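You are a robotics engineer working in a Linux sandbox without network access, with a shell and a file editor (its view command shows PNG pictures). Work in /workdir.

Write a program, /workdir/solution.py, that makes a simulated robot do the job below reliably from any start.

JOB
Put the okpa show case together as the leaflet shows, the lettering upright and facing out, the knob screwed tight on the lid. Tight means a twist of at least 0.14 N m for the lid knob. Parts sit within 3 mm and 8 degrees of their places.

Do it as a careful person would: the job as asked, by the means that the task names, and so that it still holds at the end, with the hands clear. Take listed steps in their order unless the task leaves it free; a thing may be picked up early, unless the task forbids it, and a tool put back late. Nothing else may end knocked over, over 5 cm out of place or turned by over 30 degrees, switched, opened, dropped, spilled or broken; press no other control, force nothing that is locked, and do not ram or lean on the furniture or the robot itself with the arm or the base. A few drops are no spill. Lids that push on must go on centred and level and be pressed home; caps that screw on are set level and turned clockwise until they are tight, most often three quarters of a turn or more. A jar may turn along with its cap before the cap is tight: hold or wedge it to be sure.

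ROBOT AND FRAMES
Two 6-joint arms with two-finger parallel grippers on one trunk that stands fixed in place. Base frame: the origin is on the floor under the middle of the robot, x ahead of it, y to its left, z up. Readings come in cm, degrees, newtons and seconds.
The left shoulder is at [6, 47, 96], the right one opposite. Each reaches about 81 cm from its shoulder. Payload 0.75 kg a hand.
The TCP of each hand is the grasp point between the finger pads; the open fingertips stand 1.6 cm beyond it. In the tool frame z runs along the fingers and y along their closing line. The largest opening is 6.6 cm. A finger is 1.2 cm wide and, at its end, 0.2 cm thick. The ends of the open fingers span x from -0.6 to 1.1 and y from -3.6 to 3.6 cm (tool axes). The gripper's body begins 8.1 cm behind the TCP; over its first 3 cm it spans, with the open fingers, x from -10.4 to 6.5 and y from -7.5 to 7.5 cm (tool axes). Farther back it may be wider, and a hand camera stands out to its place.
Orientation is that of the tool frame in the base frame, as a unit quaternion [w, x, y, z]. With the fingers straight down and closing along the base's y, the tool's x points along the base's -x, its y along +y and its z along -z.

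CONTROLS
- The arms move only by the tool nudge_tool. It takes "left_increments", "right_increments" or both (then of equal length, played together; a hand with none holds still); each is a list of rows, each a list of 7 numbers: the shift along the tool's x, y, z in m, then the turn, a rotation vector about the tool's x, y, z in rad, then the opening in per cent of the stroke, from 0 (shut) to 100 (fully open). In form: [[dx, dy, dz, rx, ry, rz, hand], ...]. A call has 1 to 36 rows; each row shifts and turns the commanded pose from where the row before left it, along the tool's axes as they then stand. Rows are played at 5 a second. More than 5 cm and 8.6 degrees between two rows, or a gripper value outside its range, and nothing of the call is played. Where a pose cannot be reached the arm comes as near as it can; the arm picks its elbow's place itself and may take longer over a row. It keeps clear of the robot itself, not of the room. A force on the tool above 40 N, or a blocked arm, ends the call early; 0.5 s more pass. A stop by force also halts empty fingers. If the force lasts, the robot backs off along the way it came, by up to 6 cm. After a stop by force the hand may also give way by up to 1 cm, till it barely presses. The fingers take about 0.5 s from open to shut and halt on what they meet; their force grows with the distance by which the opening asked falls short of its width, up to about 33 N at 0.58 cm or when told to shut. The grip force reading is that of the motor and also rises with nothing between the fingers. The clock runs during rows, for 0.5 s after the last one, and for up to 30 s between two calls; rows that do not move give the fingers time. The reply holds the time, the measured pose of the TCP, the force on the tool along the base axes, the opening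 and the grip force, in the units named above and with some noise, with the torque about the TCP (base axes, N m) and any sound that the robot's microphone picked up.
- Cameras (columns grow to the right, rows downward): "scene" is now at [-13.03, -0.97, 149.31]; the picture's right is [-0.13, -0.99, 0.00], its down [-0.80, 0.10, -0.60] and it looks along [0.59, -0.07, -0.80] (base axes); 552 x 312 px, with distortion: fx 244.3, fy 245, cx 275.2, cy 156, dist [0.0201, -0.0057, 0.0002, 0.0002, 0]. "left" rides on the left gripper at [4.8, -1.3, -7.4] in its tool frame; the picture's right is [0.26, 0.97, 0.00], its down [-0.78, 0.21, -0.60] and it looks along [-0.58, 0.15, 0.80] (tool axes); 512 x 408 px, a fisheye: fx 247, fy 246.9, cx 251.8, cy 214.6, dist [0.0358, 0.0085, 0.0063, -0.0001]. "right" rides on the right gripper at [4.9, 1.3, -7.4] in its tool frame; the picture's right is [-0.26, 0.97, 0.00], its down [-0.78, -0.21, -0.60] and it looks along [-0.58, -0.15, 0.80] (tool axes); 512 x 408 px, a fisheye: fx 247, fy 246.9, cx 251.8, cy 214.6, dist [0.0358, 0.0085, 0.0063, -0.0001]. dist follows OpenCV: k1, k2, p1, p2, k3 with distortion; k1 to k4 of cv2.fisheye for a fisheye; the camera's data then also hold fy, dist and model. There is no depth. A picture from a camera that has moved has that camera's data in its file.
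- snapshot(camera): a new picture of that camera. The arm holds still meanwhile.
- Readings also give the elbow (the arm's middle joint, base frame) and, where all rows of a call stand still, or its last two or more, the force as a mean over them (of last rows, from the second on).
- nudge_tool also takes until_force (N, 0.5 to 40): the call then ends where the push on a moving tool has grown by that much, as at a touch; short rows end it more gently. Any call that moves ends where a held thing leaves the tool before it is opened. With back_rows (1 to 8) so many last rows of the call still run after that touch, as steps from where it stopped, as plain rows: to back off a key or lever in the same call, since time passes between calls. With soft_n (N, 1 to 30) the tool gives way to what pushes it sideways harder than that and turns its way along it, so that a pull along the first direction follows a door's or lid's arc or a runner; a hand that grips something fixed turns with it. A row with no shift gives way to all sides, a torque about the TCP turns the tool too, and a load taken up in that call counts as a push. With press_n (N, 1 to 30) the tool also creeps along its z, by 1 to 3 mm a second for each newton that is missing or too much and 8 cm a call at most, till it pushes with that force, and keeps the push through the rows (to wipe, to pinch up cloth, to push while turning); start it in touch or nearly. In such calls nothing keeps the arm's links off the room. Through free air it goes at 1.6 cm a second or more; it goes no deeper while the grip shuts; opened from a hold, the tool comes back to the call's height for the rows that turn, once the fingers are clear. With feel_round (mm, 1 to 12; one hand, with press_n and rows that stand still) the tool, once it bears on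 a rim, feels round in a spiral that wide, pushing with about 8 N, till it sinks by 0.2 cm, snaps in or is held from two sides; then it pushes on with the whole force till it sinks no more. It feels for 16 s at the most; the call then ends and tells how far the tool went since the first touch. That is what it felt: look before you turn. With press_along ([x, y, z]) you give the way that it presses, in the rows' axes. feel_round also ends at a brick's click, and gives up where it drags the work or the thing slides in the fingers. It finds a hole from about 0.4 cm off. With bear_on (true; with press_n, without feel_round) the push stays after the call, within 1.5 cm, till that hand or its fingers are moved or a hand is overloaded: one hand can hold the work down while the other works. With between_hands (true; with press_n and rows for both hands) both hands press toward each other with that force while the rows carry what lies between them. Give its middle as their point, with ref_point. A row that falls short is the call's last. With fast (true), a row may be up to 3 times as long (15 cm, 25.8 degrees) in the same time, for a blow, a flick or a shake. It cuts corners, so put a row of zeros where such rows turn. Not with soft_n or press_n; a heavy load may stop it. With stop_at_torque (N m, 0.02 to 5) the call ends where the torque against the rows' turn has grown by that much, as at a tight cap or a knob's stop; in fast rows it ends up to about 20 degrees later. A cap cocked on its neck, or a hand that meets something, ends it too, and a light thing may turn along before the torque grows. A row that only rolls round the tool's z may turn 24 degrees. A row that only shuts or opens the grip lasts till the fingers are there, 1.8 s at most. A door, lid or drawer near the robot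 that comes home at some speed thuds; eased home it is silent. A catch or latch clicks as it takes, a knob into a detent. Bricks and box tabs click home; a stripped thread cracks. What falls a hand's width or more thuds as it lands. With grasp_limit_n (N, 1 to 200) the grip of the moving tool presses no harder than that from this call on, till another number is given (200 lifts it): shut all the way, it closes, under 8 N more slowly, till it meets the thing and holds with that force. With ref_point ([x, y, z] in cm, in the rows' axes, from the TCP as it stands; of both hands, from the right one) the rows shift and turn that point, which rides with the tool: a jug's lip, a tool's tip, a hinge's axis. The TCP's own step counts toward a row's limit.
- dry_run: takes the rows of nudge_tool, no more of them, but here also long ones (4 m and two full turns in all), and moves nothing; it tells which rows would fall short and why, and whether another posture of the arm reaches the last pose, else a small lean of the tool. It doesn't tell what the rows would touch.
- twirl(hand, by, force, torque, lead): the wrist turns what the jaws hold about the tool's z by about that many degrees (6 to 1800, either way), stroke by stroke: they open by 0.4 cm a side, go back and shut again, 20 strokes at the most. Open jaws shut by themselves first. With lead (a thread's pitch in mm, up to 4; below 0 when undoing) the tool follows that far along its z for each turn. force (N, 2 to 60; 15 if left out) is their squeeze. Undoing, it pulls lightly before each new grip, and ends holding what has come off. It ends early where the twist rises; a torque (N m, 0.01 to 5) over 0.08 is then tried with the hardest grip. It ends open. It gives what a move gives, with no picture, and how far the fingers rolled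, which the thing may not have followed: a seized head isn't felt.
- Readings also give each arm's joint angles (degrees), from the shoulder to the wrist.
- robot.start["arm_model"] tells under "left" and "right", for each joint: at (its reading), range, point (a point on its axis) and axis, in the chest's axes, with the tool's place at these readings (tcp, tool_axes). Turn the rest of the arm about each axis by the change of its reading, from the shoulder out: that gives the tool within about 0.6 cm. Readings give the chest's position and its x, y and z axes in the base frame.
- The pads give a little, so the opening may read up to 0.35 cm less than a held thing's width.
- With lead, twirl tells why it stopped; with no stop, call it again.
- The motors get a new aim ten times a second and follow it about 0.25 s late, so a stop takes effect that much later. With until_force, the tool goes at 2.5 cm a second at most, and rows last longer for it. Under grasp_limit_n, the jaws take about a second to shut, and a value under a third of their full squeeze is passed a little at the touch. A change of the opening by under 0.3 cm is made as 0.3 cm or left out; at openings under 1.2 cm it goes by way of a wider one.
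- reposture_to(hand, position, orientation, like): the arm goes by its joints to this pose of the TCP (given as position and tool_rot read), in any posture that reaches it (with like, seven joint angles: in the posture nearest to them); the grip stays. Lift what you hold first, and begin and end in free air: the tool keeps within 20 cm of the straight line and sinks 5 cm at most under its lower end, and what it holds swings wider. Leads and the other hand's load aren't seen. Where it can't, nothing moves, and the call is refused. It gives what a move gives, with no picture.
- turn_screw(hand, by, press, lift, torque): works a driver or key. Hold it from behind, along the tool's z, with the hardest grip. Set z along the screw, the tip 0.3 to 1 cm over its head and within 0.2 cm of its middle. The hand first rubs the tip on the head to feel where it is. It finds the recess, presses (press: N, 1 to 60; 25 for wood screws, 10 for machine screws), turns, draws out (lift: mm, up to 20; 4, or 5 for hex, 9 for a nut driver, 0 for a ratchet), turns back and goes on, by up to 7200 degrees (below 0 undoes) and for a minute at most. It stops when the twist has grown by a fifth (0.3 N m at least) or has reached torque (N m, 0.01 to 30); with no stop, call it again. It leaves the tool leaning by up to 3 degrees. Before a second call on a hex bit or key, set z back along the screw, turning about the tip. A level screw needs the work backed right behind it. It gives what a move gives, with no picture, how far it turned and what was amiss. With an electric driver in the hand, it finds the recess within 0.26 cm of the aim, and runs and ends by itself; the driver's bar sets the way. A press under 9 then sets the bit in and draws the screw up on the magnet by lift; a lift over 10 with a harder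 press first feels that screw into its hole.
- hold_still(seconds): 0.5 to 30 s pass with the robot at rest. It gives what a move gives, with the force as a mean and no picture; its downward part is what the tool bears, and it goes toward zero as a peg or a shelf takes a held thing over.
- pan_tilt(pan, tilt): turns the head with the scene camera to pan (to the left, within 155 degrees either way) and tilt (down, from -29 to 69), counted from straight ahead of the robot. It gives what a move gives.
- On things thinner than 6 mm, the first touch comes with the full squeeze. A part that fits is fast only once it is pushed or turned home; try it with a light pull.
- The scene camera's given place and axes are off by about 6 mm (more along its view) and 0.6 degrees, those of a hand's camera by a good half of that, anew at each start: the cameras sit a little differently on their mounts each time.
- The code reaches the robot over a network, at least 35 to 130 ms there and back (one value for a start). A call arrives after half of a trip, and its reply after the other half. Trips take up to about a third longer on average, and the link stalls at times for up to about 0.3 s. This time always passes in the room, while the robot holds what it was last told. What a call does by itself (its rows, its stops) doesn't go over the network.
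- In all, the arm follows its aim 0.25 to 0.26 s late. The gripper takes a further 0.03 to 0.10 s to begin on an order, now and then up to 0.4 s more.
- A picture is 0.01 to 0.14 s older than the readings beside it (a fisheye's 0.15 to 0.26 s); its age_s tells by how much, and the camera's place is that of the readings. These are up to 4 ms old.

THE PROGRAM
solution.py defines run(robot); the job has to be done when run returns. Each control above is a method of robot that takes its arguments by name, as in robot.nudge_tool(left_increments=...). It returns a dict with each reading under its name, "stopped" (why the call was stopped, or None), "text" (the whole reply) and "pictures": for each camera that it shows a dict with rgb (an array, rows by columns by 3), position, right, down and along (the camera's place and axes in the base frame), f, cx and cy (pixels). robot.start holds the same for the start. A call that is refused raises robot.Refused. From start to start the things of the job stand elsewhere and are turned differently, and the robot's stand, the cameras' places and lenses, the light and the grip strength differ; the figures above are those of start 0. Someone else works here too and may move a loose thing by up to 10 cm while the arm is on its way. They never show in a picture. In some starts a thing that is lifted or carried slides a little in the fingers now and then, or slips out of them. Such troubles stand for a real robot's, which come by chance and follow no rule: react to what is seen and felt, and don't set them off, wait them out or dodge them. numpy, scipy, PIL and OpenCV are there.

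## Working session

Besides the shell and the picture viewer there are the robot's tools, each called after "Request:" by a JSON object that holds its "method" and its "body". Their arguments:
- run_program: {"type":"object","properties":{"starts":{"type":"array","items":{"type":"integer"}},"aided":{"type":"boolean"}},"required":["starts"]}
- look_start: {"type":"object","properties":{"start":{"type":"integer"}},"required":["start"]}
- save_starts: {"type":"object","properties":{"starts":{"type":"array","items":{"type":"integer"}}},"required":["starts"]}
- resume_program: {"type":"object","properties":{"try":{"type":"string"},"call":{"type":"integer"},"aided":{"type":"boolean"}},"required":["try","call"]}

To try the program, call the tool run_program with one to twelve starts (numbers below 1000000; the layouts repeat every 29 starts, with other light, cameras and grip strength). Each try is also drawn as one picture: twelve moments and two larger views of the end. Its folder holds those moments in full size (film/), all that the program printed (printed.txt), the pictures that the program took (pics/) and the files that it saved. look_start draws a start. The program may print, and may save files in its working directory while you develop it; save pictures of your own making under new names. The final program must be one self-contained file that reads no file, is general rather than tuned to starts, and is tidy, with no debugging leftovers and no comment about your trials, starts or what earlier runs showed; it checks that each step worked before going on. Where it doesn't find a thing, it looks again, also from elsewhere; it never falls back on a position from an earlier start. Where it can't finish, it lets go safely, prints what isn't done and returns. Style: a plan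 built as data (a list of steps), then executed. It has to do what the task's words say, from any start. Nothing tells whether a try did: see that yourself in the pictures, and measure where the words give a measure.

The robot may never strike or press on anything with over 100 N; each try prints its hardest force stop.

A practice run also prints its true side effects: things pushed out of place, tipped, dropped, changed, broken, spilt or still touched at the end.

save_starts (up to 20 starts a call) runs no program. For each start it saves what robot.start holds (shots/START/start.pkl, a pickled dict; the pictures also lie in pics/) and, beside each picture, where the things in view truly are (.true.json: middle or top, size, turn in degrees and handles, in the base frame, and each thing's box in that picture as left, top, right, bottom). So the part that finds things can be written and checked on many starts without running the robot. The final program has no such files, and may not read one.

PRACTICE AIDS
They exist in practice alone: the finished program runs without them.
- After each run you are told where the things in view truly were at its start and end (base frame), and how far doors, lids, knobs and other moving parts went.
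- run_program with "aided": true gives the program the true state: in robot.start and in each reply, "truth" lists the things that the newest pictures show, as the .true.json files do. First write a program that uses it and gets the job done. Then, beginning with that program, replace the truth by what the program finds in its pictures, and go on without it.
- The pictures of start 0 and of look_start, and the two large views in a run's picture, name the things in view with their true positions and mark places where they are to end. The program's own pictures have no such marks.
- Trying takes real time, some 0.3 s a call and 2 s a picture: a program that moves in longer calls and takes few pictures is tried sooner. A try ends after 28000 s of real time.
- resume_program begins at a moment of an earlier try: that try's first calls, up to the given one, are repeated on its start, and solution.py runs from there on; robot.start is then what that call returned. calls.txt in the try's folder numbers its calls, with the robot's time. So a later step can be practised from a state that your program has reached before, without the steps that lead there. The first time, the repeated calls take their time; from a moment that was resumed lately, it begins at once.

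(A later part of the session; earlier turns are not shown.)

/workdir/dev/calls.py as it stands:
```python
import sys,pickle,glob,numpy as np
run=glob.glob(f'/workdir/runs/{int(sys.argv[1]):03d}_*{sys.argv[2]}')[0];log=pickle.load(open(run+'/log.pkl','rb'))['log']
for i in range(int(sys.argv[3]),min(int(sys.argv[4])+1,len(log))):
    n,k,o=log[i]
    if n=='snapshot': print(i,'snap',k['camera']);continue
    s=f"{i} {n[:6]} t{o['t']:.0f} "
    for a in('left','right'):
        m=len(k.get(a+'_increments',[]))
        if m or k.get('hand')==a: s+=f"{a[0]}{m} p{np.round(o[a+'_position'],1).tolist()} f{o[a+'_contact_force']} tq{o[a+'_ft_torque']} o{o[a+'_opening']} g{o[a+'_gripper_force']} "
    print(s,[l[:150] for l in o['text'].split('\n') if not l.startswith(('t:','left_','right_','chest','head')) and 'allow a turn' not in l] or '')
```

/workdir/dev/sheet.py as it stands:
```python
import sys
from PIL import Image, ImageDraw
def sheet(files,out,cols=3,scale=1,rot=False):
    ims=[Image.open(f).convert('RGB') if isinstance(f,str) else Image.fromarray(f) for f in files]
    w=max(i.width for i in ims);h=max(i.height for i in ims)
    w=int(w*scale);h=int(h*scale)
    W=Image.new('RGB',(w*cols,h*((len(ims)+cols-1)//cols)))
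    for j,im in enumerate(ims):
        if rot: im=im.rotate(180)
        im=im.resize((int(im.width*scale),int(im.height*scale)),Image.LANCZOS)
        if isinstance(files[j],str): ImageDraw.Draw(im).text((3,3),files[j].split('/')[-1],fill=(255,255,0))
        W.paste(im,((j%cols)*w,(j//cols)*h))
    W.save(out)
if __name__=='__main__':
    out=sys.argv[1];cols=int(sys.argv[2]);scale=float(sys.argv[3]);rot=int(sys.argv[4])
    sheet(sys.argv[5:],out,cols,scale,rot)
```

```bash
cd /workdir; for s in 4 7 14; do echo "=== $s"; grep -v -E "^   see|^   line" runs/012_start$s/dev.txt | cut -c1-230 | head -n 32; done
```

```text
=== 4
plinth [ 38.06   7.    73.98   0.     0.   -92.82] [ 38.74   6.99  73.96  -0.     0.   -92.01]
CHECKPOINT 26
post          cost 1.5 seat [11.5  8. ] | l tilt 30 at [0. 0. 8.] c0.4 c0.3 d0
  at grasp [ 0.05  0.13  0.01 -0.22 -0.04 -0.1 ] [0.19 0.12 0.21 0.27 0.25 0.49]
  in hand moved [-0.22  0.    0.18  0.2   0.1  -0.36] [0.11 0.03 0.21 0.23 0.52 0.4 ] 1.92
  in hand moved [-0.03 -0.03 -0.05 -0.97 -3.1   0.57] [0.11 0.03 0.25 0.23 0.79 0.41] 1.92
  in hand moved [-0.01 -0.   -0.01 -0.03 -0.09  0.07] [0.11 0.03 0.22 0.2  0.66 0.35] 1.92
  felt [-0.04 -0.04  1.43 -0.24  0.23  0.09] -0.57 [-0.8  0.9  1.3]
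  in hand moved [-0. -0. -0. -0. -0.  0.] [0.19 0.03 0.32 0.78 2.34 0.57] 1.92
  dip [-0.04 -0.02  1.43 -0.24  0.22  0.05] -0.57 [-0.8  0.9  1.3]
  down -0.7 [-0.38 -0.03  0.33 -0.3   0.7  -0.02] [-1.   0.5  2.8]
  left [False, True] [ 0.05 -0.09 -0.73  2.32  1.22 -0.12] [0.09 0.04 0.04 0.24 0.61 0.76]
  truth [{'name': 'corner post', 'centre': [45.9, -4.0, 77.6], 'yaw': -175.0, 'tilt': 90, 'foot_top_z': [76.6, 78.6]}] [46.35 -4.73 74.58  0.02  0.02 87.98]
CHECKPOINT 57
post          cost 0.1 seat [11.5 -8. ] | l tilt 10 at [ 0.  0. 11.] c0.0 c0.0 d0
  at grasp [-0.07 -0.09 -0.02 -0.14 -0.18  0.22] [0.2  0.06 0.16 0.29 0.27 0.78]
Traceback (most recent call last):
  File "solution.py", line 1541, in run
    try: main(LINK)
         ~~~~^^^^^^
  File "solution.py", line 1490, in main
    for seat in far(POST_SEATS,1): do(j.posts,j.plinth,[seat])
                                   ~~^^^^^^^^^^^^^^^^^^^^^^^^^
  File "solution.py", line 1489, in do
    m=j.fit(*a);print('  truth',tr(link,m.part),P6(m.part.pose));checkpoint(j)
  File "solution.py", line 1392, in fit
    self.fetch(move.part, move.pick)
    ~~~~~~~~~~^^^^^^^^^^^^^^^^^^^^^^
  File "solution.py", line 1279, in fetch
    self.grab(part, way)
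    ~~~~~~~~~^^^^^^^^^^^
  File "solution.py", line 1256, in grab
=== 7
plinth [ 42.21  -6.    74.04   0.     0.   177.97] [  42.53   -4.38   74.02   -0.     -0.   -179.5 ]
CHECKPOINT 27
post          cost 6.3 seat [-11.5   8. ] | l tilt 50 at [ 0.   0.  13.5] c0.4 => r tilt 60 at [0. 0. 8.] c0.0 via [  37.   -9. -140.]
  at grasp [ 0.02 -0.07  0.06  0.3   0.1  -0.17] [0.16 0.23 0.17 0.39 0.29 0.49]
  in hand moved [ 0.13 -0.   -0.01 -0.15  0.43 -0.15] [0.13 0.03 0.16 0.33 0.61 0.34] 1.93
  in hand moved [-0.06 -0.01 -0.13 -0.02  1.64 -0.36] [0.12 0.03 0.14 0.37 0.59 0.36] 1.93
  at grasp [ 0.05  0.03  0.12 -0.22 -0.01 -0.06] [0.16 0.1  0.2  0.34 0.37 0.39]
  in hand moved [ 0.05 -0.01  0.01  0.05  0.44 -0.21] [0.11 0.03 0.14 0.23 0.33 0.25] 1.93
  !! 51 nudge_tool stopped in row 4 (right hand): the held thing left the tool; the commanded pose is now the measured one ['heard: thud', 'stopped in row 4 (right hand): the held thing left the tool; the commanded pose is now the
Traceback (most recent call last):
  File "solution.py", line 1541, in run
    try: main(LINK)
         ~~~~^^^^^^
  File "solution.py", line 1490, in main
    for seat in far(POST_SEATS,1): do(j.posts,j.plinth,[seat])
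                                   ~~^^^^^^^^^^^^^^^^^^^^^^^^^
  File "solution.py", line 1489, in do
    m=j.fit(*a);print('  truth',tr(link,m.part),P6(m.part.pose));checkpoint(j)
  File "solution.py", line 1395, in fit
    self.insert(move)
    ~~~~~~~~~~~^^^^^^
  File "solution.py", line 1344, in insert
    self.travel(arm, self.tool_for(move, depth + HOVER))
    ~~~~~~~~~~~^^^^^^^^^^^^^^^^^^^^^^^^^^^^^^^^^^^^^^^^^
  File "solution.py", line 1143, in travel
    self.follow({arm: [q for leg in zip(waypoints, waypoints[1:]) for q in paced(leg, arm.side, 2.5 if arm.held else 3.5)]})
    ~~~~~~~~~~~^^^^^^^^^^^^^^^^^^^^^^^^^^^^^^^^^^^^^^^^^^^^^^^^^^^^^^^^^^^^^^^^^^^^^^^^^^^^^^^^^^^^^^^^^^^^^^^^^^^^^^^^^^^^^
  File "solution.py", line 749, in follow
    raise Trouble(f'the arm stopped on its way: {reason}')
sol.Trouble: the arm stopped on its way: stopped in row 4 (right hand): the held thing left the tool; the commanded pose is now the measured one

=== 14
plinth [42.35 10.   74.02  0.    0.   -0.01] [43.07  9.98 74.09 -0.   -0.    0.53]
CHECKPOINT 26
post          cost 1.7 seat [11.5 -8. ] | l tilt 40 at [ 0.  0. 11.] c0.3 c0.3 d0
  at grasp [ 0.14 -0.03  0.09  0.23 -0.13 -0.23] [0.18 0.12 0.22 0.38 0.24 0.52]
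  in hand moved [ 0.06  0.    0.03  0.81 -0.02 -0.26] [0.09 0.03 0.18 0.36 0.24 0.42] 1.91
  in hand moved [-0.19 -0.03 -0.24 -0.16 -0.86  1.05] [0.08 0.03 0.15 0.43 0.16 0.51] 1.91
  in hand moved [-0.02 -0.    0.    0.15 -0.    0.15] [0.08 0.03 0.15 0.39 0.15 0.46] 1.91
  felt [ 0.01 -0.02  1.09  0.02  0.01 -0.11] -0.91 [0.  0.2 1.1]
  in hand moved [ 0.03  0.   -0.02 -0.05 -0.   -0.  ] [0.09 0.03 0.15 0.83 0.2  0.64] 1.91
  dip [-0.01  0.04  1.09  0.08  0.02 -0.18] -0.91 [0.  0.2 1.1]
  down -0.7 [-0.1   0.01  0.09  0.03  0.28 -0.17] [-0.8  1.5  5. ]
  left [True, True] [ 0.   -0.02  0.08  0.02  0.12  0.19] [0.03 0.03 0.02 0.13 0.14 0.74]
  truth [{'name': 'corner post', 'centre': [54.7, 2.1, 82.3], 'yaw': 89.0, 'tilt': 0, 'foot_top_z': [74.6, 90.1]}] [54.75  2.09 74.56 -0.03  0.02 90.74]
CHECKPOINT 53
post          cost 0.0 seat [11.5  8. ] | l tilt 0 at [ 0.  0. 11.] c0.0 c0.0 d0
  at grasp [-0.02  0.03 -0.02 -0.03  0.18  0.03] [0.19 0.06 0.14 0.16 0.17 0.47]
  in hand moved [-0.02 -0.    0.01 -0.33  0.18  0.1 ] [0.06 0.02 0.13 0.09 0.1  0.29] 1.93
  in hand moved [ 0.    0.    0.03 -0.03 -0.04  0.09] [0.05 0.02 0.11 0.08 0.1  0.29] 1.93
  in hand moved [ 0.02 -0.    0.02  0.07  0.15  0.  ] [0.04 0.02 0.1  0.08 0.1  0.27] 1.93
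  felt [-0.45  0.29  2.05  0.65  0.95  0.11] 0.07 [ 1.6 -2.1 11.5]
  in hand moved [ 0.02  0.01  0.03  0.36 -1.66  0.12] [0.04 0.02 0.1  0.08 0.11 0.26] 1.93
  felt [-0.01  0.03  1.07  0.12  0.33 -0.15] -0.93 [ 1.9 -0.5  0.2]
  in hand moved [0.01 0.   0.07 0.16 0.2  0.04] [0.1  0.02 0.13 0.56 0.98 0.47] 1.93
  dip [-0.07 -0.01  1.13 -0.05  0.53 -0.13] -0.87 [ 1.9 -0.5  0.2]
  down -0.7 [-0.1  -0.01  0.13 -0.03  0.52 -0.09] [-1.7  0.3  6.8]
  left [True, True] [ 0.02  0.03  0.04  0.12 -0.23  0.82] [0.05 0.03 0.03 0.1  0.26 0.48]
  truth [{'name': 'corner post', 'centre': [54.5, 18.0, 82.3], 'yaw': -179.0, 'tilt': 0, 'foot_top_z': [74.6, 90.1]}] [  54.53   18.11   74.61    0.      0.04 -179.26]
CHECKPOINT 83
post          cost 0.0 seat [-11.5  -8. ] | l tilt 0 at [ 0.  0. 11.] c0.0 c0.0 d0
  at grasp [-0.12 -0.05  0.19  0.36  0.16  0.1 ] [0.18 0.07 0.11 0.17 0.18 0.51]
  in hand moved [-0.09 -0.    0.1   0.45  0.48  0.04] [0.04 0.02 0.09 0.1  0.09 0.29] 1.91
  in hand moved [ 0.01  0.02 -0.14 -3.47  3.38 -0.2 ] [0.14 0.02 0.11 0.23 1.67 0.56] 1.84
```

```bash
cd /workdir; for s in 6; do echo "=== $s"; grep -v -E "^   see|^   line" runs/012_start$s/dev.txt | cut -c1-200 | head -n 75; done
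```

```text
=== 6
plinth [ 40.57  -7.    74.13   0.     0.   -87.4 ] [ 41.14  -6.69  74.03  -0.    -0.01 -87.16]
CHECKPOINT 26
post          cost 7.7 seat [11.5  8. ] | l tilt 50 at [ 0.   0.  13.5] c1.1 => r tilt 60 at [0. 0. 8.] c0.7 via [  30.   -9. -160.]
  at grasp [ 0.02  0.04  0.13  0.21 -0.09 -0.26] [0.16 0.26 0.18 0.4  0.32 0.49]
  in hand moved [-0.05  0.   -0.06 -0.25 -0.06 -0.71] [0.12 0.03 0.16 0.34 0.63 0.34] 1.94
  in hand moved [-0.01  0.    0.06 -0.28 -0.08 -0.16] [0.12 0.03 0.14 0.3  0.56 0.32] 1.94
  at grasp [ 0.15  0.08 -0.02 -0.16  0.12  0.17] [0.15 0.15 0.17 0.34 0.42 0.37]
  in hand moved [ 0.06 -0.01  0.1   0.02  0.41  0.04] [0.1  0.03 0.11 0.27 0.35 0.26] 1.93
  in hand moved [ 0.04 -0.01  0.05  0.49 -0.5  -0.1 ] [0.07 0.03 0.07 0.27 0.2  0.28] 1.93
  in hand moved [-0.02 -0.   -0.02  0.05  0.05  0.05] [0.07 0.03 0.07 0.22 0.19 0.26] 1.93
  felt [ 0.02 -0.01  0.81 -0.11  0.1   0.24] -1.19 [-1.2 -1.2  2.1]
  in hand moved [ 0.03 -0.    0.01  0.06 -0.06  0.02] [0.1  0.03 0.1  0.64 0.24 0.51] 1.93
  dip [ 0.06 -0.    0.85 -0.07  0.11  0.24] -1.15 [-1.2 -1.2  2.1]
  down -0.7 [ 0.18 -0.4  -0.02 -0.93 -0.25  0.06] [-3.9 -2.6  8.9]
  left [True, True] [ 0.02 -0.01 -0.01 -0.05  0.1  -0.71] [0.02 0.03 0.03 0.17 0.11 0.37]
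  truth [{'name': 'corner post', 'centre': [49.8, -17.7, 82.3], 'yaw': 93.0, 'tilt': 0, 'foot_top_z': [74.6, 90.1]}] [ 49.82 -17.76  74.46   0.03  -0.03  93.06]
CHECKPOINT 63
post          cost 6.7 seat [11.5 -8. ] | l tilt 10 at [ 0.   0.  13.5] c0.0 => r tilt 70 at [0. 0. 8.] c0.9 via [30.  9. 40.]
  at grasp [-0.07  0.05  0.18  0.08  0.07  0.07] [0.09 0.03 0.11 0.15 0.25 0.41]
  in hand moved [-0.01 -0.02  0.04 -0.46 -0.07  0.02] [0.07 0.02 0.09 0.13 0.14 0.29] 1.94
  in hand moved [-0.03  0.01  0.01  0.11  0.02 -0.05] [0.07 0.02 0.08 0.13 0.14 0.29] 1.94
  at grasp [ 0.11 -0.09  0.04  0.15  0.21 -0.28] [0.11 0.11 0.18 0.29 0.17 0.3 ]
  in hand moved [ 0.11 -0.    0.11 -0.04  0.07 -0.1 ] [0.09 0.02 0.06 0.27 0.19 0.24] 1.94
  in hand moved [-0.05 -0.    0.01 -0.16  0.64  0.1 ] [0.07 0.02 0.06 0.36 0.27 0.27] 1.94
  in hand moved [ 0.02 -0.    0.02  0.05 -0.24 -0.02] [0.07 0.02 0.06 0.29 0.24 0.25] 1.94
  felt [ 0.05  0.05  0.98  0.06 -0.09 -0.02] -1.02 [-1.4  0.1  1.2]
  in hand moved [-0.04 -0.    0.01 -0.32 -0.25 -0.04] [0.1  0.03 0.17 0.53 1.17 0.43] 1.94
  dip [ 0.03 -0.04  0.93 -0.2  -0.15 -0.31] -1.06 [-1.4  0.1  1.2]
  down -0.7 [ 0.08  0.22 -0.02  0.94 -0.17 -0.28] [-3.7 -2.4 11.1]
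  left [True, True] [ 0.04 -0.06 -0.    0.3   0.01 -0.23] [0.02 0.08 0.03 0.38 0.12 0.54]
  truth [{'name': 'corner post', 'centre': [33.8, -18.5, 82.3], 'yaw': 3.0, 'tilt': 0, 'foot_top_z': [74.6, 90.1]}] [ 33.79 -18.48  74.45   0.03   0.07   2.91]
CHECKPOINT 103
post          cost 0.4 seat [-11.5   8. ] | l tilt 20 at [ 0.  0. 11.] c0.1 c0.0 d0
  at grasp [-0.08 -0.05 -0.07  0.03 -0.08 -0.01] [0.19 0.09 0.12 0.24 0.2  0.55]
  in hand moved [-0.   -0.01  0.08 -0.24  0.47 -0.28] [0.05 0.02 0.07 0.15 0.13 0.35] 1.94
  in hand moved [ 0.01 -0.    0.01  0.    0.03  0.01] [0.05 0.02 0.07 0.14 0.12 0.35] 1.94
  in hand moved [ 0.01 -0.    0.01  0.02 -0.03  0.07] [0.05 0.02 0.07 0.13 0.12 0.31] 1.94
  felt [ 0.03 -0.05  0.81 -0.05  0.02 -0.01] -1.19 [-0.7  0.3  1.4]
  in hand moved [-0.01 -0.    0.02  0.31  0.11  0.37] [0.1  0.02 0.21 0.69 0.21 0.5 ] 1.94
  dip [-0.04 -0.03  0.81  0.07  0.18  0.42] -1.18 [-0.7  0.3  1.4]
  down -0.7 [-0.09  0.21  0.1   0.57  0.23  0.22] [-2.6  2.7  7.5]
  left [True, True] [ 0.03 -0.02  0.03  0.09 -0.07  0.45] [0.03 0.03 0.02 0.13 0.12 0.47]
  truth [{'name': 'corner post', 'centre': [48.6, 5.3, 82.3], 'yaw': -177.0, 'tilt': 0, 'foot_top_z': [74.6, 90.1]}] [  48.61    5.23   74.41   -0.     -0.08 -177.04]
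CHECKPOINT 131
post          cost 0.2 seat [-11.5  -8. ] | l tilt 20 at [ 0.  0. 11.] c0.0 c0.0 d0
  at grasp [-0.07  0.04 -0.    0.24 -0.35 -0.05] [0.11 0.18 0.11 0.28 0.23 0.66]
  in hand moved [-0.03 -0.    0.01  0.25  0.23 -0.25] [0.05 0.02 0.07 0.19 0.12 0.39] 1.94
  in hand moved [-0.21  0.02 -0.55  1.27 -3.88  0.08] [0.05 0.02 0.07 0.25 0.16 0.51] 1.94
  in hand moved [-0.09  0.    0.08 -0.46 -0.43 -0.03] [0.05 0.02 0.07 0.25 0.19 0.47] 1.94
  felt [ 0.22  0.16  1.    0.07 -0.33  0.23] -0.99 [-1.5 -1.2 21.1]
  in hand moved [-0.08  0.    0.09 -0.02  0.96  0.02] [0.11 0.02 0.2  0.73 0.34 0.61] 1.94
  dip [ 0.28  0.09  1.04  0.03 -1.27  0.43] -0.95 [-1.5 -1.2 21.1]
  down -0.7 [ 0.02  0.16 -0.67  0.07 -0.14  0.26] [-1.7  1.4 20.2]
  !! 158 nudge_tool None ['heard: thud, thud']
  left [False, True] [ 0.   -0.04  0.08  0.09  0.06  0.17] [0.1  0.04 0.06 0.23 0.89 0.62]
  truth [{'name': 'corner post', 'centre': [46.2, 8.6, 1.0], 'yaw': -108.0, 'tilt': 90, 'foot_top_z': [0.0, 2.0]}] [ 32.56   4.43  74.45  -0.08   0.01 -87.01]
CHECKPOINT 160
short pane    cost 5.5 seat [-11.5   0. ] | r tilt 20^ at [-3.   0.  11.3] c0.5 => l tilt 40 at [ 3.   0.  11.3] c0.6 via [ 30.  -9. 100.]
  at grasp [ 0.07  0.07 -0.06 -0.07  0.1  -0.5 ] [0.22 0.14 0.1  0.51 0.21 0.51]
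  in hand moved [-0.03 -0.   -0.01  0.   -0.02 -0.  ] [0.21 0.03 0.18 0.7  1.67 0.58] 0.22
  in hand moved [ 0.01 -0.   -0.01 -0.   -0.05  0.  ] [0.23 0.03 0.23 0.86 2.24 0.65] 0.22
  at grasp [ 0.12  0.08  0.02  0.12  0.18 -0.19] [0.31 0.21 0.3  0.76 2.25 0.87]
  in hand moved [ 0.   -0.   -0.02  0.    0.02  0.  ] [0.32 0.03 0.33 0.7  2.79 0.58] 0.22
  in hand moved [ 0.17 -0.01 -0.14  0.19 -0.47  0.25] [0.09 0.04 0.08 0.34 0.32 0.43] 0.22
  in hand moved [ 0.05 -0.    0.03 -0.05  0.02 -0.  ] [0.07 0.04 0.08 0.29 0.27 0.35] 0.22
  felt [ 0.11 -0.05 12.38  0.09  0.1   0.12] -1.10 [0.  0.8 1.4]
  in hand moved [-0.04  0.    0.1  -0.16 -0.38  0.  ] [0.11 0.04 0.09 0.46 0.33 0.41] 0.22
  dip [ 0.24  0.03 12.4   0.21 -0.3   0.04] -1.06 [0.  0.8 1.4]
  down 10.5 [ 0.07 -0.03 10.57 -0.02  0.03 -0.08] [ 0.3 -0.3  1.3]
  down 7 [ 0.16 -0.04  7.02 -0.04 -0.13 -0.01] [-0.4 -0.1  2. ]
  down 3 [-0.04 -0.07  3.13 -0.14  0.28  0.22] [-1.  -0.2  1.2]
  down -0.7 [-0.21  0.22  0.07  0.29  0.6  -0.31] [-2.6  1.   5.9]
  left [True, False] [ 0.    0.   -0.02 -0.04 -0.09 -0.07] [0.1  0.1  0.17 0.87 0.71 0.81]
  truth [{'name': 'short pane', 'centre': [40.8, 4.9, 82.9], 'yaw': -177.0, 'tilt': 0, 'foot_top_z': [76.6, 89.2]}] [  40.56    4.86   76.49   -0.01   -0.08 -177.14]
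CHECKPOINT 201
```

```bash
cd /workdir; python3 dev/calls.py 12 start6 131 160 | cut -c1-200; grep -n "see 1[345]" runs/012_start6/dev.txt | cut -c1-100
```

```text
131 snap left
132 nudge_ t234 l16 p[57.2, 20.2, 88.6] f[0.6, -0.5, -0.2] tq[-0.03, -0.05, -0.04] o3.74 g0.0  
133 snap left
134 nudge_ t235 l5 p[60.4, 20.2, 87.3] f[-5.6, 2.5, 0.4] tq[-0.03, -0.02, 0.03] o3.74 g0.1  
135 snap left
136 nudge_ t237 l4 p[62.2, 20.3, 86.2] f[-5.2, 3.2, -0.2] tq[-0.04, -0.05, 0.0] o3.74 g0.1  
137 nudge_ t238 l2 p[62.2, 20.3, 86.2] f[-4.8, 2.9, 0.3] tq[-0.09, -0.02, 0.03] o1.96 g20.3  
138 nudge_ t240 l7 p[62.3, 20.3, 88.3] f[0.6, -0.5, -3.5] tq[0.04, -0.03, 0.04] o1.94 g21.0  
139 snap left
140 nudge_ t245 r20 p[29.7, -39.8, 106.7] f[2.4, 1.4, 1.2] tq[0.02, -0.02, -0.04] o6.61 g0.0  
141 nudge_ t250 l26 p[32.3, 3.4, 90.0] f[2.2, -4.0, -1.2] tq[0.03, -0.01, 0.0] o1.94 g21.2  
142 nudge_ t255 r18 p[20.8, -2.1, 90.7] f[-0.1, -3.0, 0.4] tq[-0.05, 0.0, -0.04] o6.61 g0.1  
143 snap left
144 snap right
145 nudge_ t257 l5 p[32.4, 3.4, 89.9] f[1.6, -2.5, 7.9] tq[0.16, -0.04, 0.04] o1.94 g21.0  
146 snap left
147 snap right
148 nudge_ t259 l6 p[32.5, 3.0, 89.8] f[-0.8, 0.2, 15.7] tq[0.16, 0.1, 0.04] o1.94 g21.3  
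149 nudge_ t261 l7 p[32.2, 3.2, 89.0] f[0.7, -0.9, 18.7] tq[0.01, -0.08, -0.02] o1.96 g21.1  
150 nudge_ t262 l3 p[32.4, 3.4, 88.6] f[-3.0, 1.4, 19.2] tq[-0.04, -0.07, 0.0] o1.94 g20.8  
151 nudge_ t264 l3 p[32.3, 3.3, 88.6] f[-1.0, 3.5, 18.6] tq[-0.1, -0.16, 0.01] o1.94 g21.1  
152 nudge_ t264 l2 p[32.1, 3.4, 88.5] f[1.4, -3.1, 15.3] tq[-0.07, -0.15, -0.06] o1.96 g21.5  
153 nudge_ t266 l6 p[32.3, 3.3, 87.1] f[-1.5, -1.2, 21.1] tq[0.04, -0.06, -0.03] o1.94 g21.5  
154 snap right
155 nudge_ t268 l4 p[32.4, 3.4, 85.4] f[-1.7, 1.4, 20.2] tq[-0.02, -0.17, 0.13] o1.96 g21.1  
156 nudge_ t269 l2 p[32.4, 3.3, 85.4] f[-1.1, 0.5, 19.9] tq[0.05, -0.03, -0.01] o1.96 g21.5  
157 nudge_ t270 l2 p[31.7, 4.4, 82.9] f[-0.6, -0.1, 1.2] tq[-0.05, 0.01, 0.0] o3.76 g0.2  
158 nudge_ t272 l7 p[31.2, 10.3, 83.1] f[2.1, -3.0, -0.9] tq[0.03, -0.05, 0.03] o3.74 g0.2  ['heard: thud, thud']
159 snap right
160 snap left
55:   see 130 right camera pane board 0.82 9 False
56:   see 131 left camera top frame 1.00 9 False
63:   see 144 right camera post board 0.39 39 False
65:   see 147 right camera post board 0.44 44 False
77:   see 159 right camera post 0.28 47 False
```

```bash
cd /workdir; python3 dev/calls.py 12 start4 26 66 | cut -c1-200; grep -n "see " runs/012_start4/dev.txt | cut -c1-100
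```

```text
26 snap right
27 nudge_ t56 l35 p[59.5, 53.2, 88.4] f[-5.5, -2.3, 0.1] tq[0.03, -0.05, 0.01] o3.81 g0.0  
28 snap left
29 nudge_ t58 l5 p[59.5, 51.7, 85.5] f[7.6, 2.0, -1.9] tq[0.01, 0.07, 0.03] o3.81 g0.0  
30 snap left
31 nudge_ t60 l5 p[59.5, 50.0, 83.5] f[2.0, 0.4, 1.6] tq[0.02, 0.05, 0.05] o3.81 g0.0  
32 nudge_ t61 l2 p[59.6, 50.2, 83.4] f[-0.7, 0.0, 0.3] tq[-0.01, 0.05, 0.02] o3.81 g0.0  
33 nudge_ t62 l2 p[59.5, 50.2, 83.4] f[-3.0, -0.7, 0.8] tq[0.0, 0.04, 0.05] o1.92 g28.0  
34 nudge_ t64 l7 p[59.4, 50.2, 85.9] f[0.7, 0.2, -2.7] tq[-0.03, -0.05, 0.0] o1.92 g27.8  
35 snap left
36 nudge_ t69 r17 p[30.4, -40.7, 106.4] f[2.7, 1.8, 1.4] tq[-0.03, -0.08, -0.02] o0.0 g21.4  
37 nudge_ t77 l36 p[57.7, 3.5, 94.9] f[-4.7, 2.8, -0.2] tq[0.01, -0.05, 0.01] o1.92 g28.1  
38 nudge_ t79 l9 p[46.6, -5.2, 87.7] f[0.4, 0.0, 2.5] tq[0.02, -0.05, -0.05] o1.92 g28.1  
39 nudge_ t83 r17 p[31.7, -5.5, 90.3] f[-1.2, -2.9, 0.6] tq[-0.02, 0.02, -0.01] o6.59 g0.1  
40 snap left
41 snap right
42 nudge_ t86 l6 p[46.4, -5.8, 87.4] f[5.0, -6.2, 5.6] tq[0.2, 0.06, 0.03] o1.92 g27.9  
43 snap left
44 snap right
45 nudge_ t89 l8 p[46.4, -4.7, 84.6] f[-2.4, 0.5, 2.5] tq[0.08, -0.06, 0.03] o1.92 g28.0  
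46 nudge_ t90 l5 p[46.6, -4.7, 84.9] f[-1.8, 2.0, -1.2] tq[-0.04, -0.03, -0.04] o1.92 g28.5  
47 nudge_ t92 l4 p[46.7, -4.9, 85.2] f[6.4, -5.7, -0.9] tq[0.03, 0.03, 0.01] o1.92 g27.9  
48 nudge_ t93 l3 p[46.5, -4.9, 85.2] f[2.3, -1.6, -1.9] tq[0.0, -0.07, -0.04] o1.92 g28.3  
49 nudge_ t94 l3 p[46.6, -5.0, 85.5] f[1.7, -1.1, -2.5] tq[0.0, 0.07, -0.03] o1.92 g27.8  
50 nudge_ t96 l6 p[46.6, -5.0, 84.6] f[-0.8, 0.9, 1.3] tq[0.18, 0.05, 0.0] o1.92 g27.8  
51 snap right
52 nudge_ t98 l5 p[46.6, -5.3, 83.6] f[-1.0, 0.5, 2.8] tq[0.16, 0.03, -0.02] o1.92 g28.1  
53 nudge_ t99 l2 p[46.6, -5.3, 83.4] f[4.2, -2.9, 0.5] tq[0.15, 0.01, -0.03] o1.92 g27.9  
54 nudge_ t100 l2 p[46.6, -5.3, 83.4] f[2.2, -1.9, -0.4] tq[0.0, 0.02, -0.03] o3.81 g0.0  
55 nudge_ t102 l9 p[46.6, -1.4, 89.6] f[4.7, -5.2, 0.0] tq[0.04, -0.04, 0.0] o3.81 g0.0  
56 snap right
57 snap left
58 nudge_ t112 l24 p[59.1, 48.0, 89.6] f[1.6, 0.3, 1.8] tq[0.04, 0.06, 0.0] o3.81 g0.2  
59 snap left
60 nudge_ t114 l5 p[58.8, 45.5, 87.5] f[0.6, 0.2, 1.0] tq[0.0, 0.03, -0.04] o3.81 g0.1  
61 snap left
62 nudge_ t116 l4 p[58.6, 43.7, 86.1] f[1.2, -0.2, 1.4] tq[0.0, 0.03, -0.05] o3.81 g0.0  
63 nudge_ t117 l2 p[58.5, 43.7, 85.8] f[-2.7, 0.7, 0.8] tq[-0.03, -0.04, -0.02] o0.0 g21.2  
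1:   see 12 left camera pane board 0.57 8 False
5:   see 30 left camera plinth 0.45 5 False
8:   see 41 right camera top frame 0.17 4 False
9:   see 41 right camera post board 0.21 8 False
10:   see 41 right camera post 0.40 51 False
12:   see 44 right camera top frame 0.12 3 False
13:   see 44 right camera post board 0.26 10 False
14:   see 44 right camera post 0.33 43 False
22:   see 51 right camera top frame 0.11 3 False
23:   see 51 right camera post board 0.24 9 False
24:   see 51 right camera post 0.44 54 False
28:   see 56 right camera top frame 0.18 5 False
29:   see 56 right camera post board 0.18 7 False
30:   see 56 right camera post 0.34 55 False
35:   see 59 left camera plinth 0.50 7 False
36:   see 59 left camera top frame 0.03 6 False
37:   see 59 left camera post board 0.04 3 False
38:   see 61 left camera top frame 0.02 2 False
39:   see 61 left camera post board 0.00 0 False
```

```bash
cd /workdir; python3 dev/lv.py runs/012_start4 3 1 -o 35 40 41 44 56 59; cp pics/a.png pics/b.png; python3 dev/lv.py runs/012_start6 3 1 -o 139 143 144 146 147 154
```

```text
(no output)
```

View /workdir/pics/b.png

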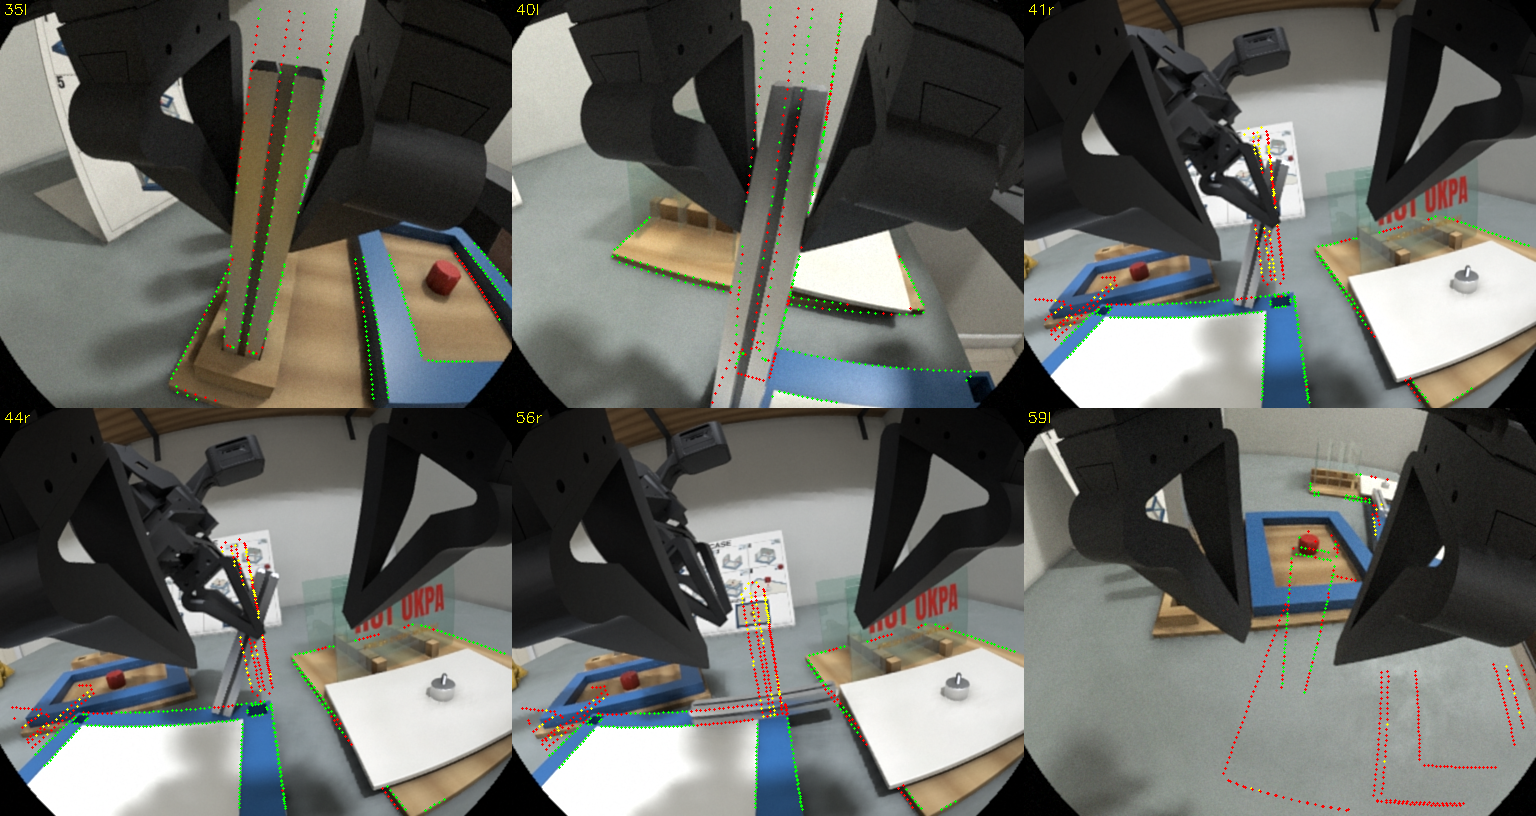

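View /workdir/pics/a.png

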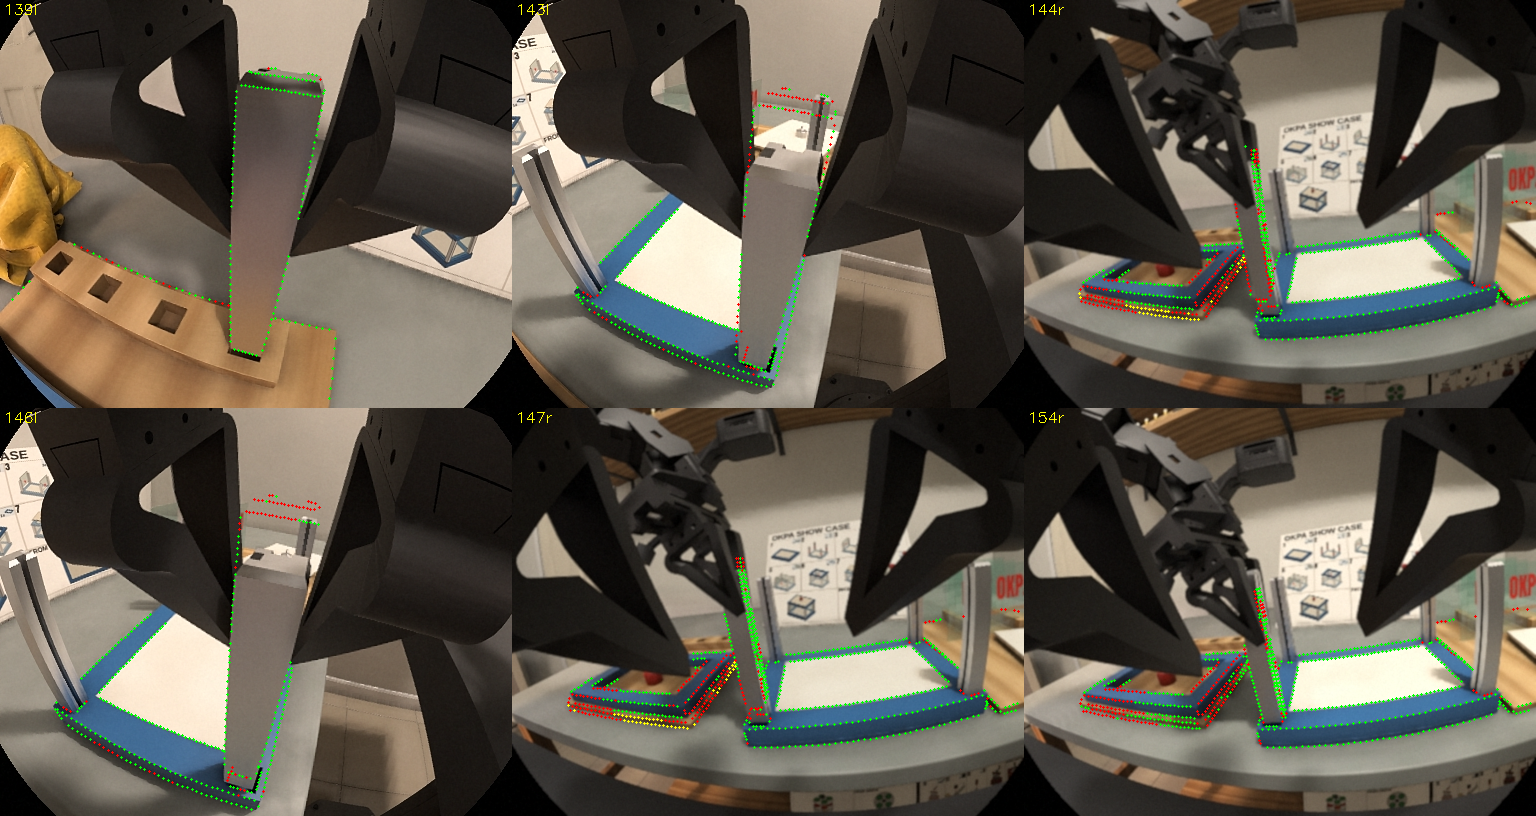

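```bash
cd /workdir; grep -v -E "^   line" runs/012_start14/dev.txt | cut -c1-200 | sed -n '/CHECKPOINT 83/,$p' | grep -v "^  File\|^    " | head -20; python3 dev/calls.py 12 start14 84 104 | cut -c1-220; python3 dev/calls.py 12 start7 44 51 | cut -c1-220
```

```text
CHECKPOINT 83
post          cost 0.0 seat [-11.5  -8. ] | l tilt 0 at [ 0.  0. 11.] c0.0 c0.0 d0
  at grasp [-0.12 -0.05  0.19  0.36  0.16  0.1 ] [0.18 0.07 0.11 0.17 0.18 0.51]
  in hand moved [-0.09 -0.    0.1   0.45  0.48  0.04] [0.04 0.02 0.09 0.1  0.09 0.29] 1.91
   see 99 left camera post 0.38 50 False
   see 100 right camera post board 0.62 5 False
  in hand moved [ 0.01  0.02 -0.14 -3.47  3.38 -0.2 ] [0.14 0.02 0.11 0.23 1.67 0.56] 1.84
   see 102 left camera post 0.40 75 False
   see 103 right camera post board 0.62 5 False
   see 103 right camera post 0.41 66 False
  in hand moved [-0.    0.   -0.01 -0.02  0.14 -0.01] [0.15 0.03 0.13 0.34 1.82 0.58] 1.77
  !! 104 nudge_tool stopped in row 8 (left hand): the held thing left the tool; the commanded pose is now the measured one ['stopped in row 8 (left hand): the held thing left the tool; the commanded p
Traceback (most recent call last):
sol.Trouble: the arm stopped on its way: stopped in row 8 (left hand): the held thing left the tool; the commanded pose is now the measured one

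84 nudge_ t141 l25 p[60.6, 36.8, 90.2] f[0.4, 0.1, 2.1] tq[0.0, 0.02, -0.03] o3.84 g0.1  
85 snap left
86 nudge_ t143 l5 p[60.1, 34.6, 87.6] f[-0.9, 0.1, 1.0] tq[-0.01, -0.04, -0.03] o3.84 g0.1  
87 snap left
88 nudge_ t145 l4 p[60.1, 33.3, 85.7] f[-5.9, 1.3, 0.8] tq[0.02, 0.04, 0.01] o3.84 g0.1  
89 nudge_ t146 l2 p[60.5, 33.2, 86.1] f[-6.5, 1.9, -0.1] tq[0.0, -0.05, 0.0] o3.84 g0.0  
90 nudge_ t147 l2 p[60.3, 33.1, 85.7] f[7.1, -2.1, -0.6] tq[0.06, 0.07, 0.02] o3.84 g0.0  
91 nudge_ t148 l2 p[60.2, 33.1, 85.8] f[3.9, -0.9, -1.4] tq[0.0, -0.06, 0.05] o3.84 g0.0  
92 nudge_ t149 l2 p[60.2, 33.2, 86.0] f[4.4, -1.2, -0.1] tq[-0.03, -0.06, -0.03] o1.91 g32.4  
93 nudge_ t151 l7 p[60.1, 33.4, 88.6] f[0.1, -0.2, -3.0] tq[0.02, -0.04, 0.04] o1.91 g33.5  
94 snap left
95 nudge_ t157 r26 p[29.6, -40.0, 106.7] f[1.6, 0.1, 0.6] tq[0.01, -0.04, -0.04] o6.58 g0.1  
96 nudge_ t165 l36 p[32.2, 1.5, 90.9] f[1.9, -0.2, 7.0] tq[0.18, -0.29, -0.06] o1.84 g33.5  
97 nudge_ t166 l1 p[32.2, 1.5, 90.9] f[1.3, -1.2, 9.0] tq[0.18, -0.28, -0.05] o1.84 g33.3  
98 nudge_ t171 r20 p[35.2, -10.7, 84.5] f[-2.2, -1.2, 1.3] tq[0.02, 0.05, 0.06] o6.58 g0.1  
99 snap left
100 snap right
101 nudge_ t174 l8 p[32.1, 1.1, 90.3] f[4.5, -4.1, 18.3] tq[0.15, -0.37, -0.06] o1.77 g33.3  
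102 snap left
103 snap right
104 nudge_ t176 l9 p[30.8, 2.7, 85.8] f[0.1, 0.3, 1.7] tq[0.0, -0.03, 0.03] o0.0 g23.8  ['stopped in row 8 (left hand): the held thing left the tool; the commanded pose is now the measured one']
44 nudge_ t88 r5 p[37.5, -9.2, 102.5] f[3.4, 1.8, -0.1] tq[-0.05, 0.03, 0.03] o3.81 g0.0  
45 nudge_ t89 r2 p[37.4, -9.2, 102.2] f[2.6, 1.2, -0.6] tq[-0.05, 0.06, 0.02] o3.81 g0.1  
46 nudge_ t90 r2 p[37.4, -9.2, 102.2] f[0.8, -0.2, 0.5] tq[-0.09, -0.13, -0.17] o1.93 g23.4  
47 nudge_ t92 l2 p[37.4, -8.6, 107.2] f[-0.7, -0.5, -0.5] tq[0.02, 0.06, 0.02] o3.84 g0.0  
48 nudge_ t94 l8 p[33.8, -4.7, 111.9] f[2.6, -4.1, 1.3] tq[-0.03, 0.0, -0.04] o3.84 g0.1  
49 snap left
50 snap right
51 nudge_ t97 r36 p[39.6, -10.4, 98.7] f[-0.2, -0.3, -0.7] tq[0.09, -0.05, 0.03] o0.0 g17.9  ['heard: thud', 'stopped in row 4 (right hand): the held thing left the tool; the commanded pose is now the measured one']
```

```bash
cd /workdir; grep -v -E "^   see|^   line" runs/012_start9/dev.txt | cut -c1-180 | sed -n '/^short pane/,/^top frame/p' | head -80
```

```text
short pane    cost 5.8 seat [-11.5   0. ] | r tilt 20^ at [ 4.5  0.  11.3] c0.6 => l tilt 40 at [-1.5  0.  11.3] c0.8 drop 1 via [ 37.  -9. -60.]
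  at grasp [-0.03 -0.04  0.05 -0.19 -0.03  0.18] [0.22 0.15 0.12 0.52 0.17 0.51]
  in hand moved [ 0.01 -0.    0.01  0.    0.01  0.  ] [0.21 0.03 0.19 0.7  1.66 0.58] 0.21
  in hand moved [ 0.04 -0.    0.01  0.   -0.06 -0.  ] [0.23 0.03 0.24 0.86 2.24 0.65] 0.21
  at grasp [ 0.17  0.02  0.16  0.07  0.08 -0.04] [0.3  0.13 0.3  0.75 2.24 0.86]
  in hand moved [-0.09 -0.    0.04  0.   -0.06 -0.  ] [0.31 0.03 0.33 0.7  2.79 0.58] 0.21
  in hand moved [-0.17  0.   -0.49 -0.49 -2.1  -0.03] [0.06 0.04 0.09 0.38 0.21 0.39] 0.21
  in hand moved [-0.03  0.   -0.22 -0.06 -0.53 -0.13] [0.06 0.04 0.09 0.39 0.3  0.38] 0.21
  felt [ 0.44  0.22 13.35  0.71 -1.19  0.16] 0.00 [0.1 0.2 4.6]
  in hand moved [ 0.    0.   -0.23 -0.19 -0.02  0.29] [0.06 0.04 0.09 0.38 0.29 0.36] 0.21
  felt [ 0.36  0.17 13.36  0.42 -1.02  0.4 ] -0.01 [ 2.  -1.8  4.3]
  in hand moved [-0.04  0.   -0.06 -0.33  0.73  0.21] [0.05 0.04 0.09 0.36 0.21 0.35] 0.21
  felt [ 0.29 -0.02 13.49  0.65 -1.03  0.16] 0.12 [ 2.7 -2.3  6.5]
  in hand moved [-0.03 -0.    0.13  0.37 -0.83 -0.03] [0.05 0.04 0.09 0.34 0.19 0.33] 0.21
  felt [ 0.51  0.17 13.08  0.4  -1.33  0.36] -0.24 [-0.2  0.1  6.1]
  in hand moved [-0.08  0.   -0.17  0.01 -0.37 -0.11] [0.07 0.04 0.1  0.39 0.33 0.34] 0.21
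  felt [-0.04 -0.14 12.29 -0.3   0.07  0.26] -1.20 [ 0.9 -0.4  0.2]
  in hand moved [-0.23  0.   -0.06  0.45  0.58  0.04] [0.09 0.04 0.1  0.4  0.26 0.43] 0.21
  dip [-0.21 -0.17 12.07 -0.02 -0.43  2.12] -1.38 [ 0.9 -0.4  0.2]
  down 10.5 [-0.13 -0.21 10.5  -0.29  0.16  0.35] [-3.8  1.4 -0.3]
  down 7 [-0.13  0.07  6.98 -0.03  0.19  0.76] [ 0.1 -0.4  1.9]
  down 3 [-0.09  0.08  3.   -0.02  0.05  0.52] [ 0.7 -0.3  0.8]
  down 0.30000000000000004 [-0.12  0.11  0.35 -0.01  0.11  0.71] [-0.3  0.   1.7]
  left [False, False] [0. 0. 0. 0. 0. 0.] [0.1 0.1 0.3 1.  1.  1. ]
  truth [{'name': 'short pane', 'centre': [42.6, 8.6, 76.8], 'yaw': -86.0, 'tilt': 90, 'foot_top_z': [76.7, 77.0]}] [ 50.74   9.11  76.4    0.05   0.03 -86.74]
CHECKPOINT 187
short pane    cost 0.8 seat [11.5  0. ] | r tilt 20 at [ 1.5  0.  11.3] c0.4 c0.0 d0
  at grasp [ 0.13 -0.11  0.07  0.26  0.32  0.16] [0.21 0.15 0.13 0.51 0.15 0.48]
  in hand moved [ 0.1  -0.   -0.05  0.   -0.01  0.  ] [0.21 0.03 0.2  0.7  1.66 0.58] 0.21
  in hand moved [-0.13  0.01 -0.05 -0.09  0.16  0.08] [0.05 0.03 0.06 0.28 0.22 0.35] 0.21
  in hand moved [ 0.    0.   -0.   -0.09 -0.24 -0.02] [0.05 0.03 0.06 0.24 0.22 0.32] 0.21
  felt [-0.07 -0.05 12.26 -0.17 -0.06 -0.25] -1.23 [2.3 3.8 0.5]
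  in hand moved [-0.02  0.01  0.01  0.01 -0.2   0.02] [0.07 0.04 0.07 0.26 0.25 0.37] 0.21
  dip [-0.06 -0.06 12.26 -0.14 -0.24 -0.2 ] -1.21 [2.3 3.8 0.5]
  down 10.5 [ 0.    0.01 10.54 -0.01 -0.22 -0.17] [3.2 4.5 1.6]
  down 7 [ 0.07  0.01  7.12  0.04 -0.18 -0.37] [ 0.3 -0.7  0.5]
  down 3 [ 0.02  0.01  3.15  0.04 -0.06 -0.23] [0.1 0.  1.9]
  down -0.7 [-0.09  0.02 -0.03  0.04  0.22 -0.13] [-0.9 -1.1  6.5]
  left [True, False] [-0.   -0.   -0.02  0.04  0.   -0.  ] [0.1  0.1  0.19 0.83 0.75 0.75]
  truth [{'name': 'short pane', 'centre': [27.7, 7.6, 82.9], 'yaw': -86.0, 'tilt': 0, 'foot_top_z': [76.6, 89.2]}] [ 27.72   7.72  76.45   0.05   0.03 -86.37]
CHECKPOINT 214
plain pane    cost 4.2 seat [ 0. -8.] | r tilt 40 at [ 4.5  0.  11.3] c0.0 => l tilt 20^ at [-1.5  0.  11.3] c0.0 via [  30.    9. -120.]
  at grasp [-0.05 -0.03  0.   -0.05  0.21 -0.32] [0.2  0.15 0.18 0.48 0.16 0.52]
  in hand moved [-0.06  0.    0.07 -0.   -0.01 -0.  ] [0.18 0.03 0.21 0.7  1.66 0.58] 0.21
  in hand moved [ 0.    0.    0.02 -0.   -0.02 -0.  ] [0.2  0.03 0.25 0.86 2.24 0.65] 0.21
  at grasp [-0.03 -0.06  0.11 -0.39 -0.01 -0.33] [0.3  0.13 0.3  0.76 2.24 0.88]
  in hand moved [ 0.   -0.    0.    0.    0.08 -0.  ] [0.29 0.03 0.33 0.7  2.79 0.58] 0.21
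  in hand moved [ 0.19 -0.   -0.25 -0.19 -2.11 -0.1 ] [0.07 0.04 0.07 0.26 0.25 0.43] 0.21
  in hand moved [-0.01  0.    0.01 -0.04 -0.   -0.  ] [0.06 0.04 0.07 0.25 0.2  0.35] 0.21
  felt [-0.1   0.04 12.12  0.06  0.27 -0.17] -1.32 [ 0.8 -1.4  0.2]
  in hand moved [-0.07 -0.    0.04  0.08  0.09 -0.21] [0.08 0.04 0.07 0.4  0.26 0.42] 0.21
  dip [-0.07  0.01 12.19  0.02  0.33 -0.33] -1.25 [ 0.8 -1.4  0.2]
  down 10.5 [ 0.01  0.21 10.23  0.26  0.08 -0.11] [1.  1.  0.1]
  down 7 [ 0.08  0.14  6.82  0.3   0.06 -0.06] [-0.8 -0.1 -0.1]
  down 3 [ 0.12  0.17  2.79  0.32 -0.08 -0.02] [ 0.7  0.4 -0.3]
  down -0.7 [ 0.26 -0.15  0.06 -0.13 -0.68 -0.06] [-2.6  2.8 11.5]
  left [True, False] [ 0.   -0.03 -0.1  -0.36 -0.02 -0.12] [0.1  0.09 0.14 0.69 0.67 0.78]
  truth [{'name': 'long plain pane', 'centre': [38.8, 16.3, 82.9], 'yaw': 4.0, 'tilt': 0, 'foot_top_z': [76.6, 89.2]}] [38.7  16.39 76.5   0.04 -0.05  3.52]
CHECKPOINT 254
lettered pane cost 0.8 seat [0. 8.] | r tilt 30 at [ 1.5  0.  11.3] c0.0 c0.1 d0
  at grasp [ 0.07 -0.06  0.03 -0.07  0.35  0.02] [0.18 0.15 0.14 0.49 0.19 0.52]
  in hand moved [ 0.01  0.   -0.02 -0.    0.02  0.  ] [0.18 0.03 0.19 0.7  1.66 0.58] 0.21
  in hand moved [ 0.04  0.01  0.03 -0.66  0.02  0.17] [0.07 0.03 0.06 0.43 0.23 0.42] 0.21
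  in hand moved [-0.    0.    0.03  0.17 -0.06  0.05] [0.06 0.03 0.06 0.33 0.21 0.35] 0.21
  felt [-0.15 -0.1  12.13 -0.35  0.27  0.09] -1.32 [ 3.   6.4 -0.3]
  in hand moved [ 0.04  0.   -0.02  0.18  0.09 -0.07] [0.07 0.03 0.07 0.47 0.27 0.41] 0.21
  dip [-0.11 -0.1  12.13 -0.17  0.18  0.13] -1.33 [ 3.   6.4 -0.3]
  down 10.5 [-0.04 -0.04 10.66 -0.09  0.03 -0.14] [ 2.   2.1 -0.1]
  down 7 [ 0.08 -0.07  7.26 -0.01 -0.18 -0.35] [0.1 0.2 1.6]
  down 3 [ 0.09 -0.04  3.24 -0.06 -0.23 -0.12] [0.4 0.9 0.8]
  down -0.7 [ 0.08  0.08 -0.07  0.27 -0.18  0.07] [ 0.6 -1.1  3.7]
  left [True, False] [-0.   -0.   -0.04 -0.24 -0.02 -0.03] [0.1  0.09 0.14 0.56 0.68 0.78]
  truth [{'name': 'lettered pane', 'centre': [39.8, 0.5, 82.9], 'yaw': 4.0, 'tilt': 0, 'foot_top_z': [76.6, 89.2]}] [39.75  0.36 76.52  0.03 -0.05  3.64]
CHECKPOINT 283
top frame     cost 0.3 seat [0. 0.] | l tilt 0 at [0.3 8.  1.9] c0.3 c0.0 d0
```

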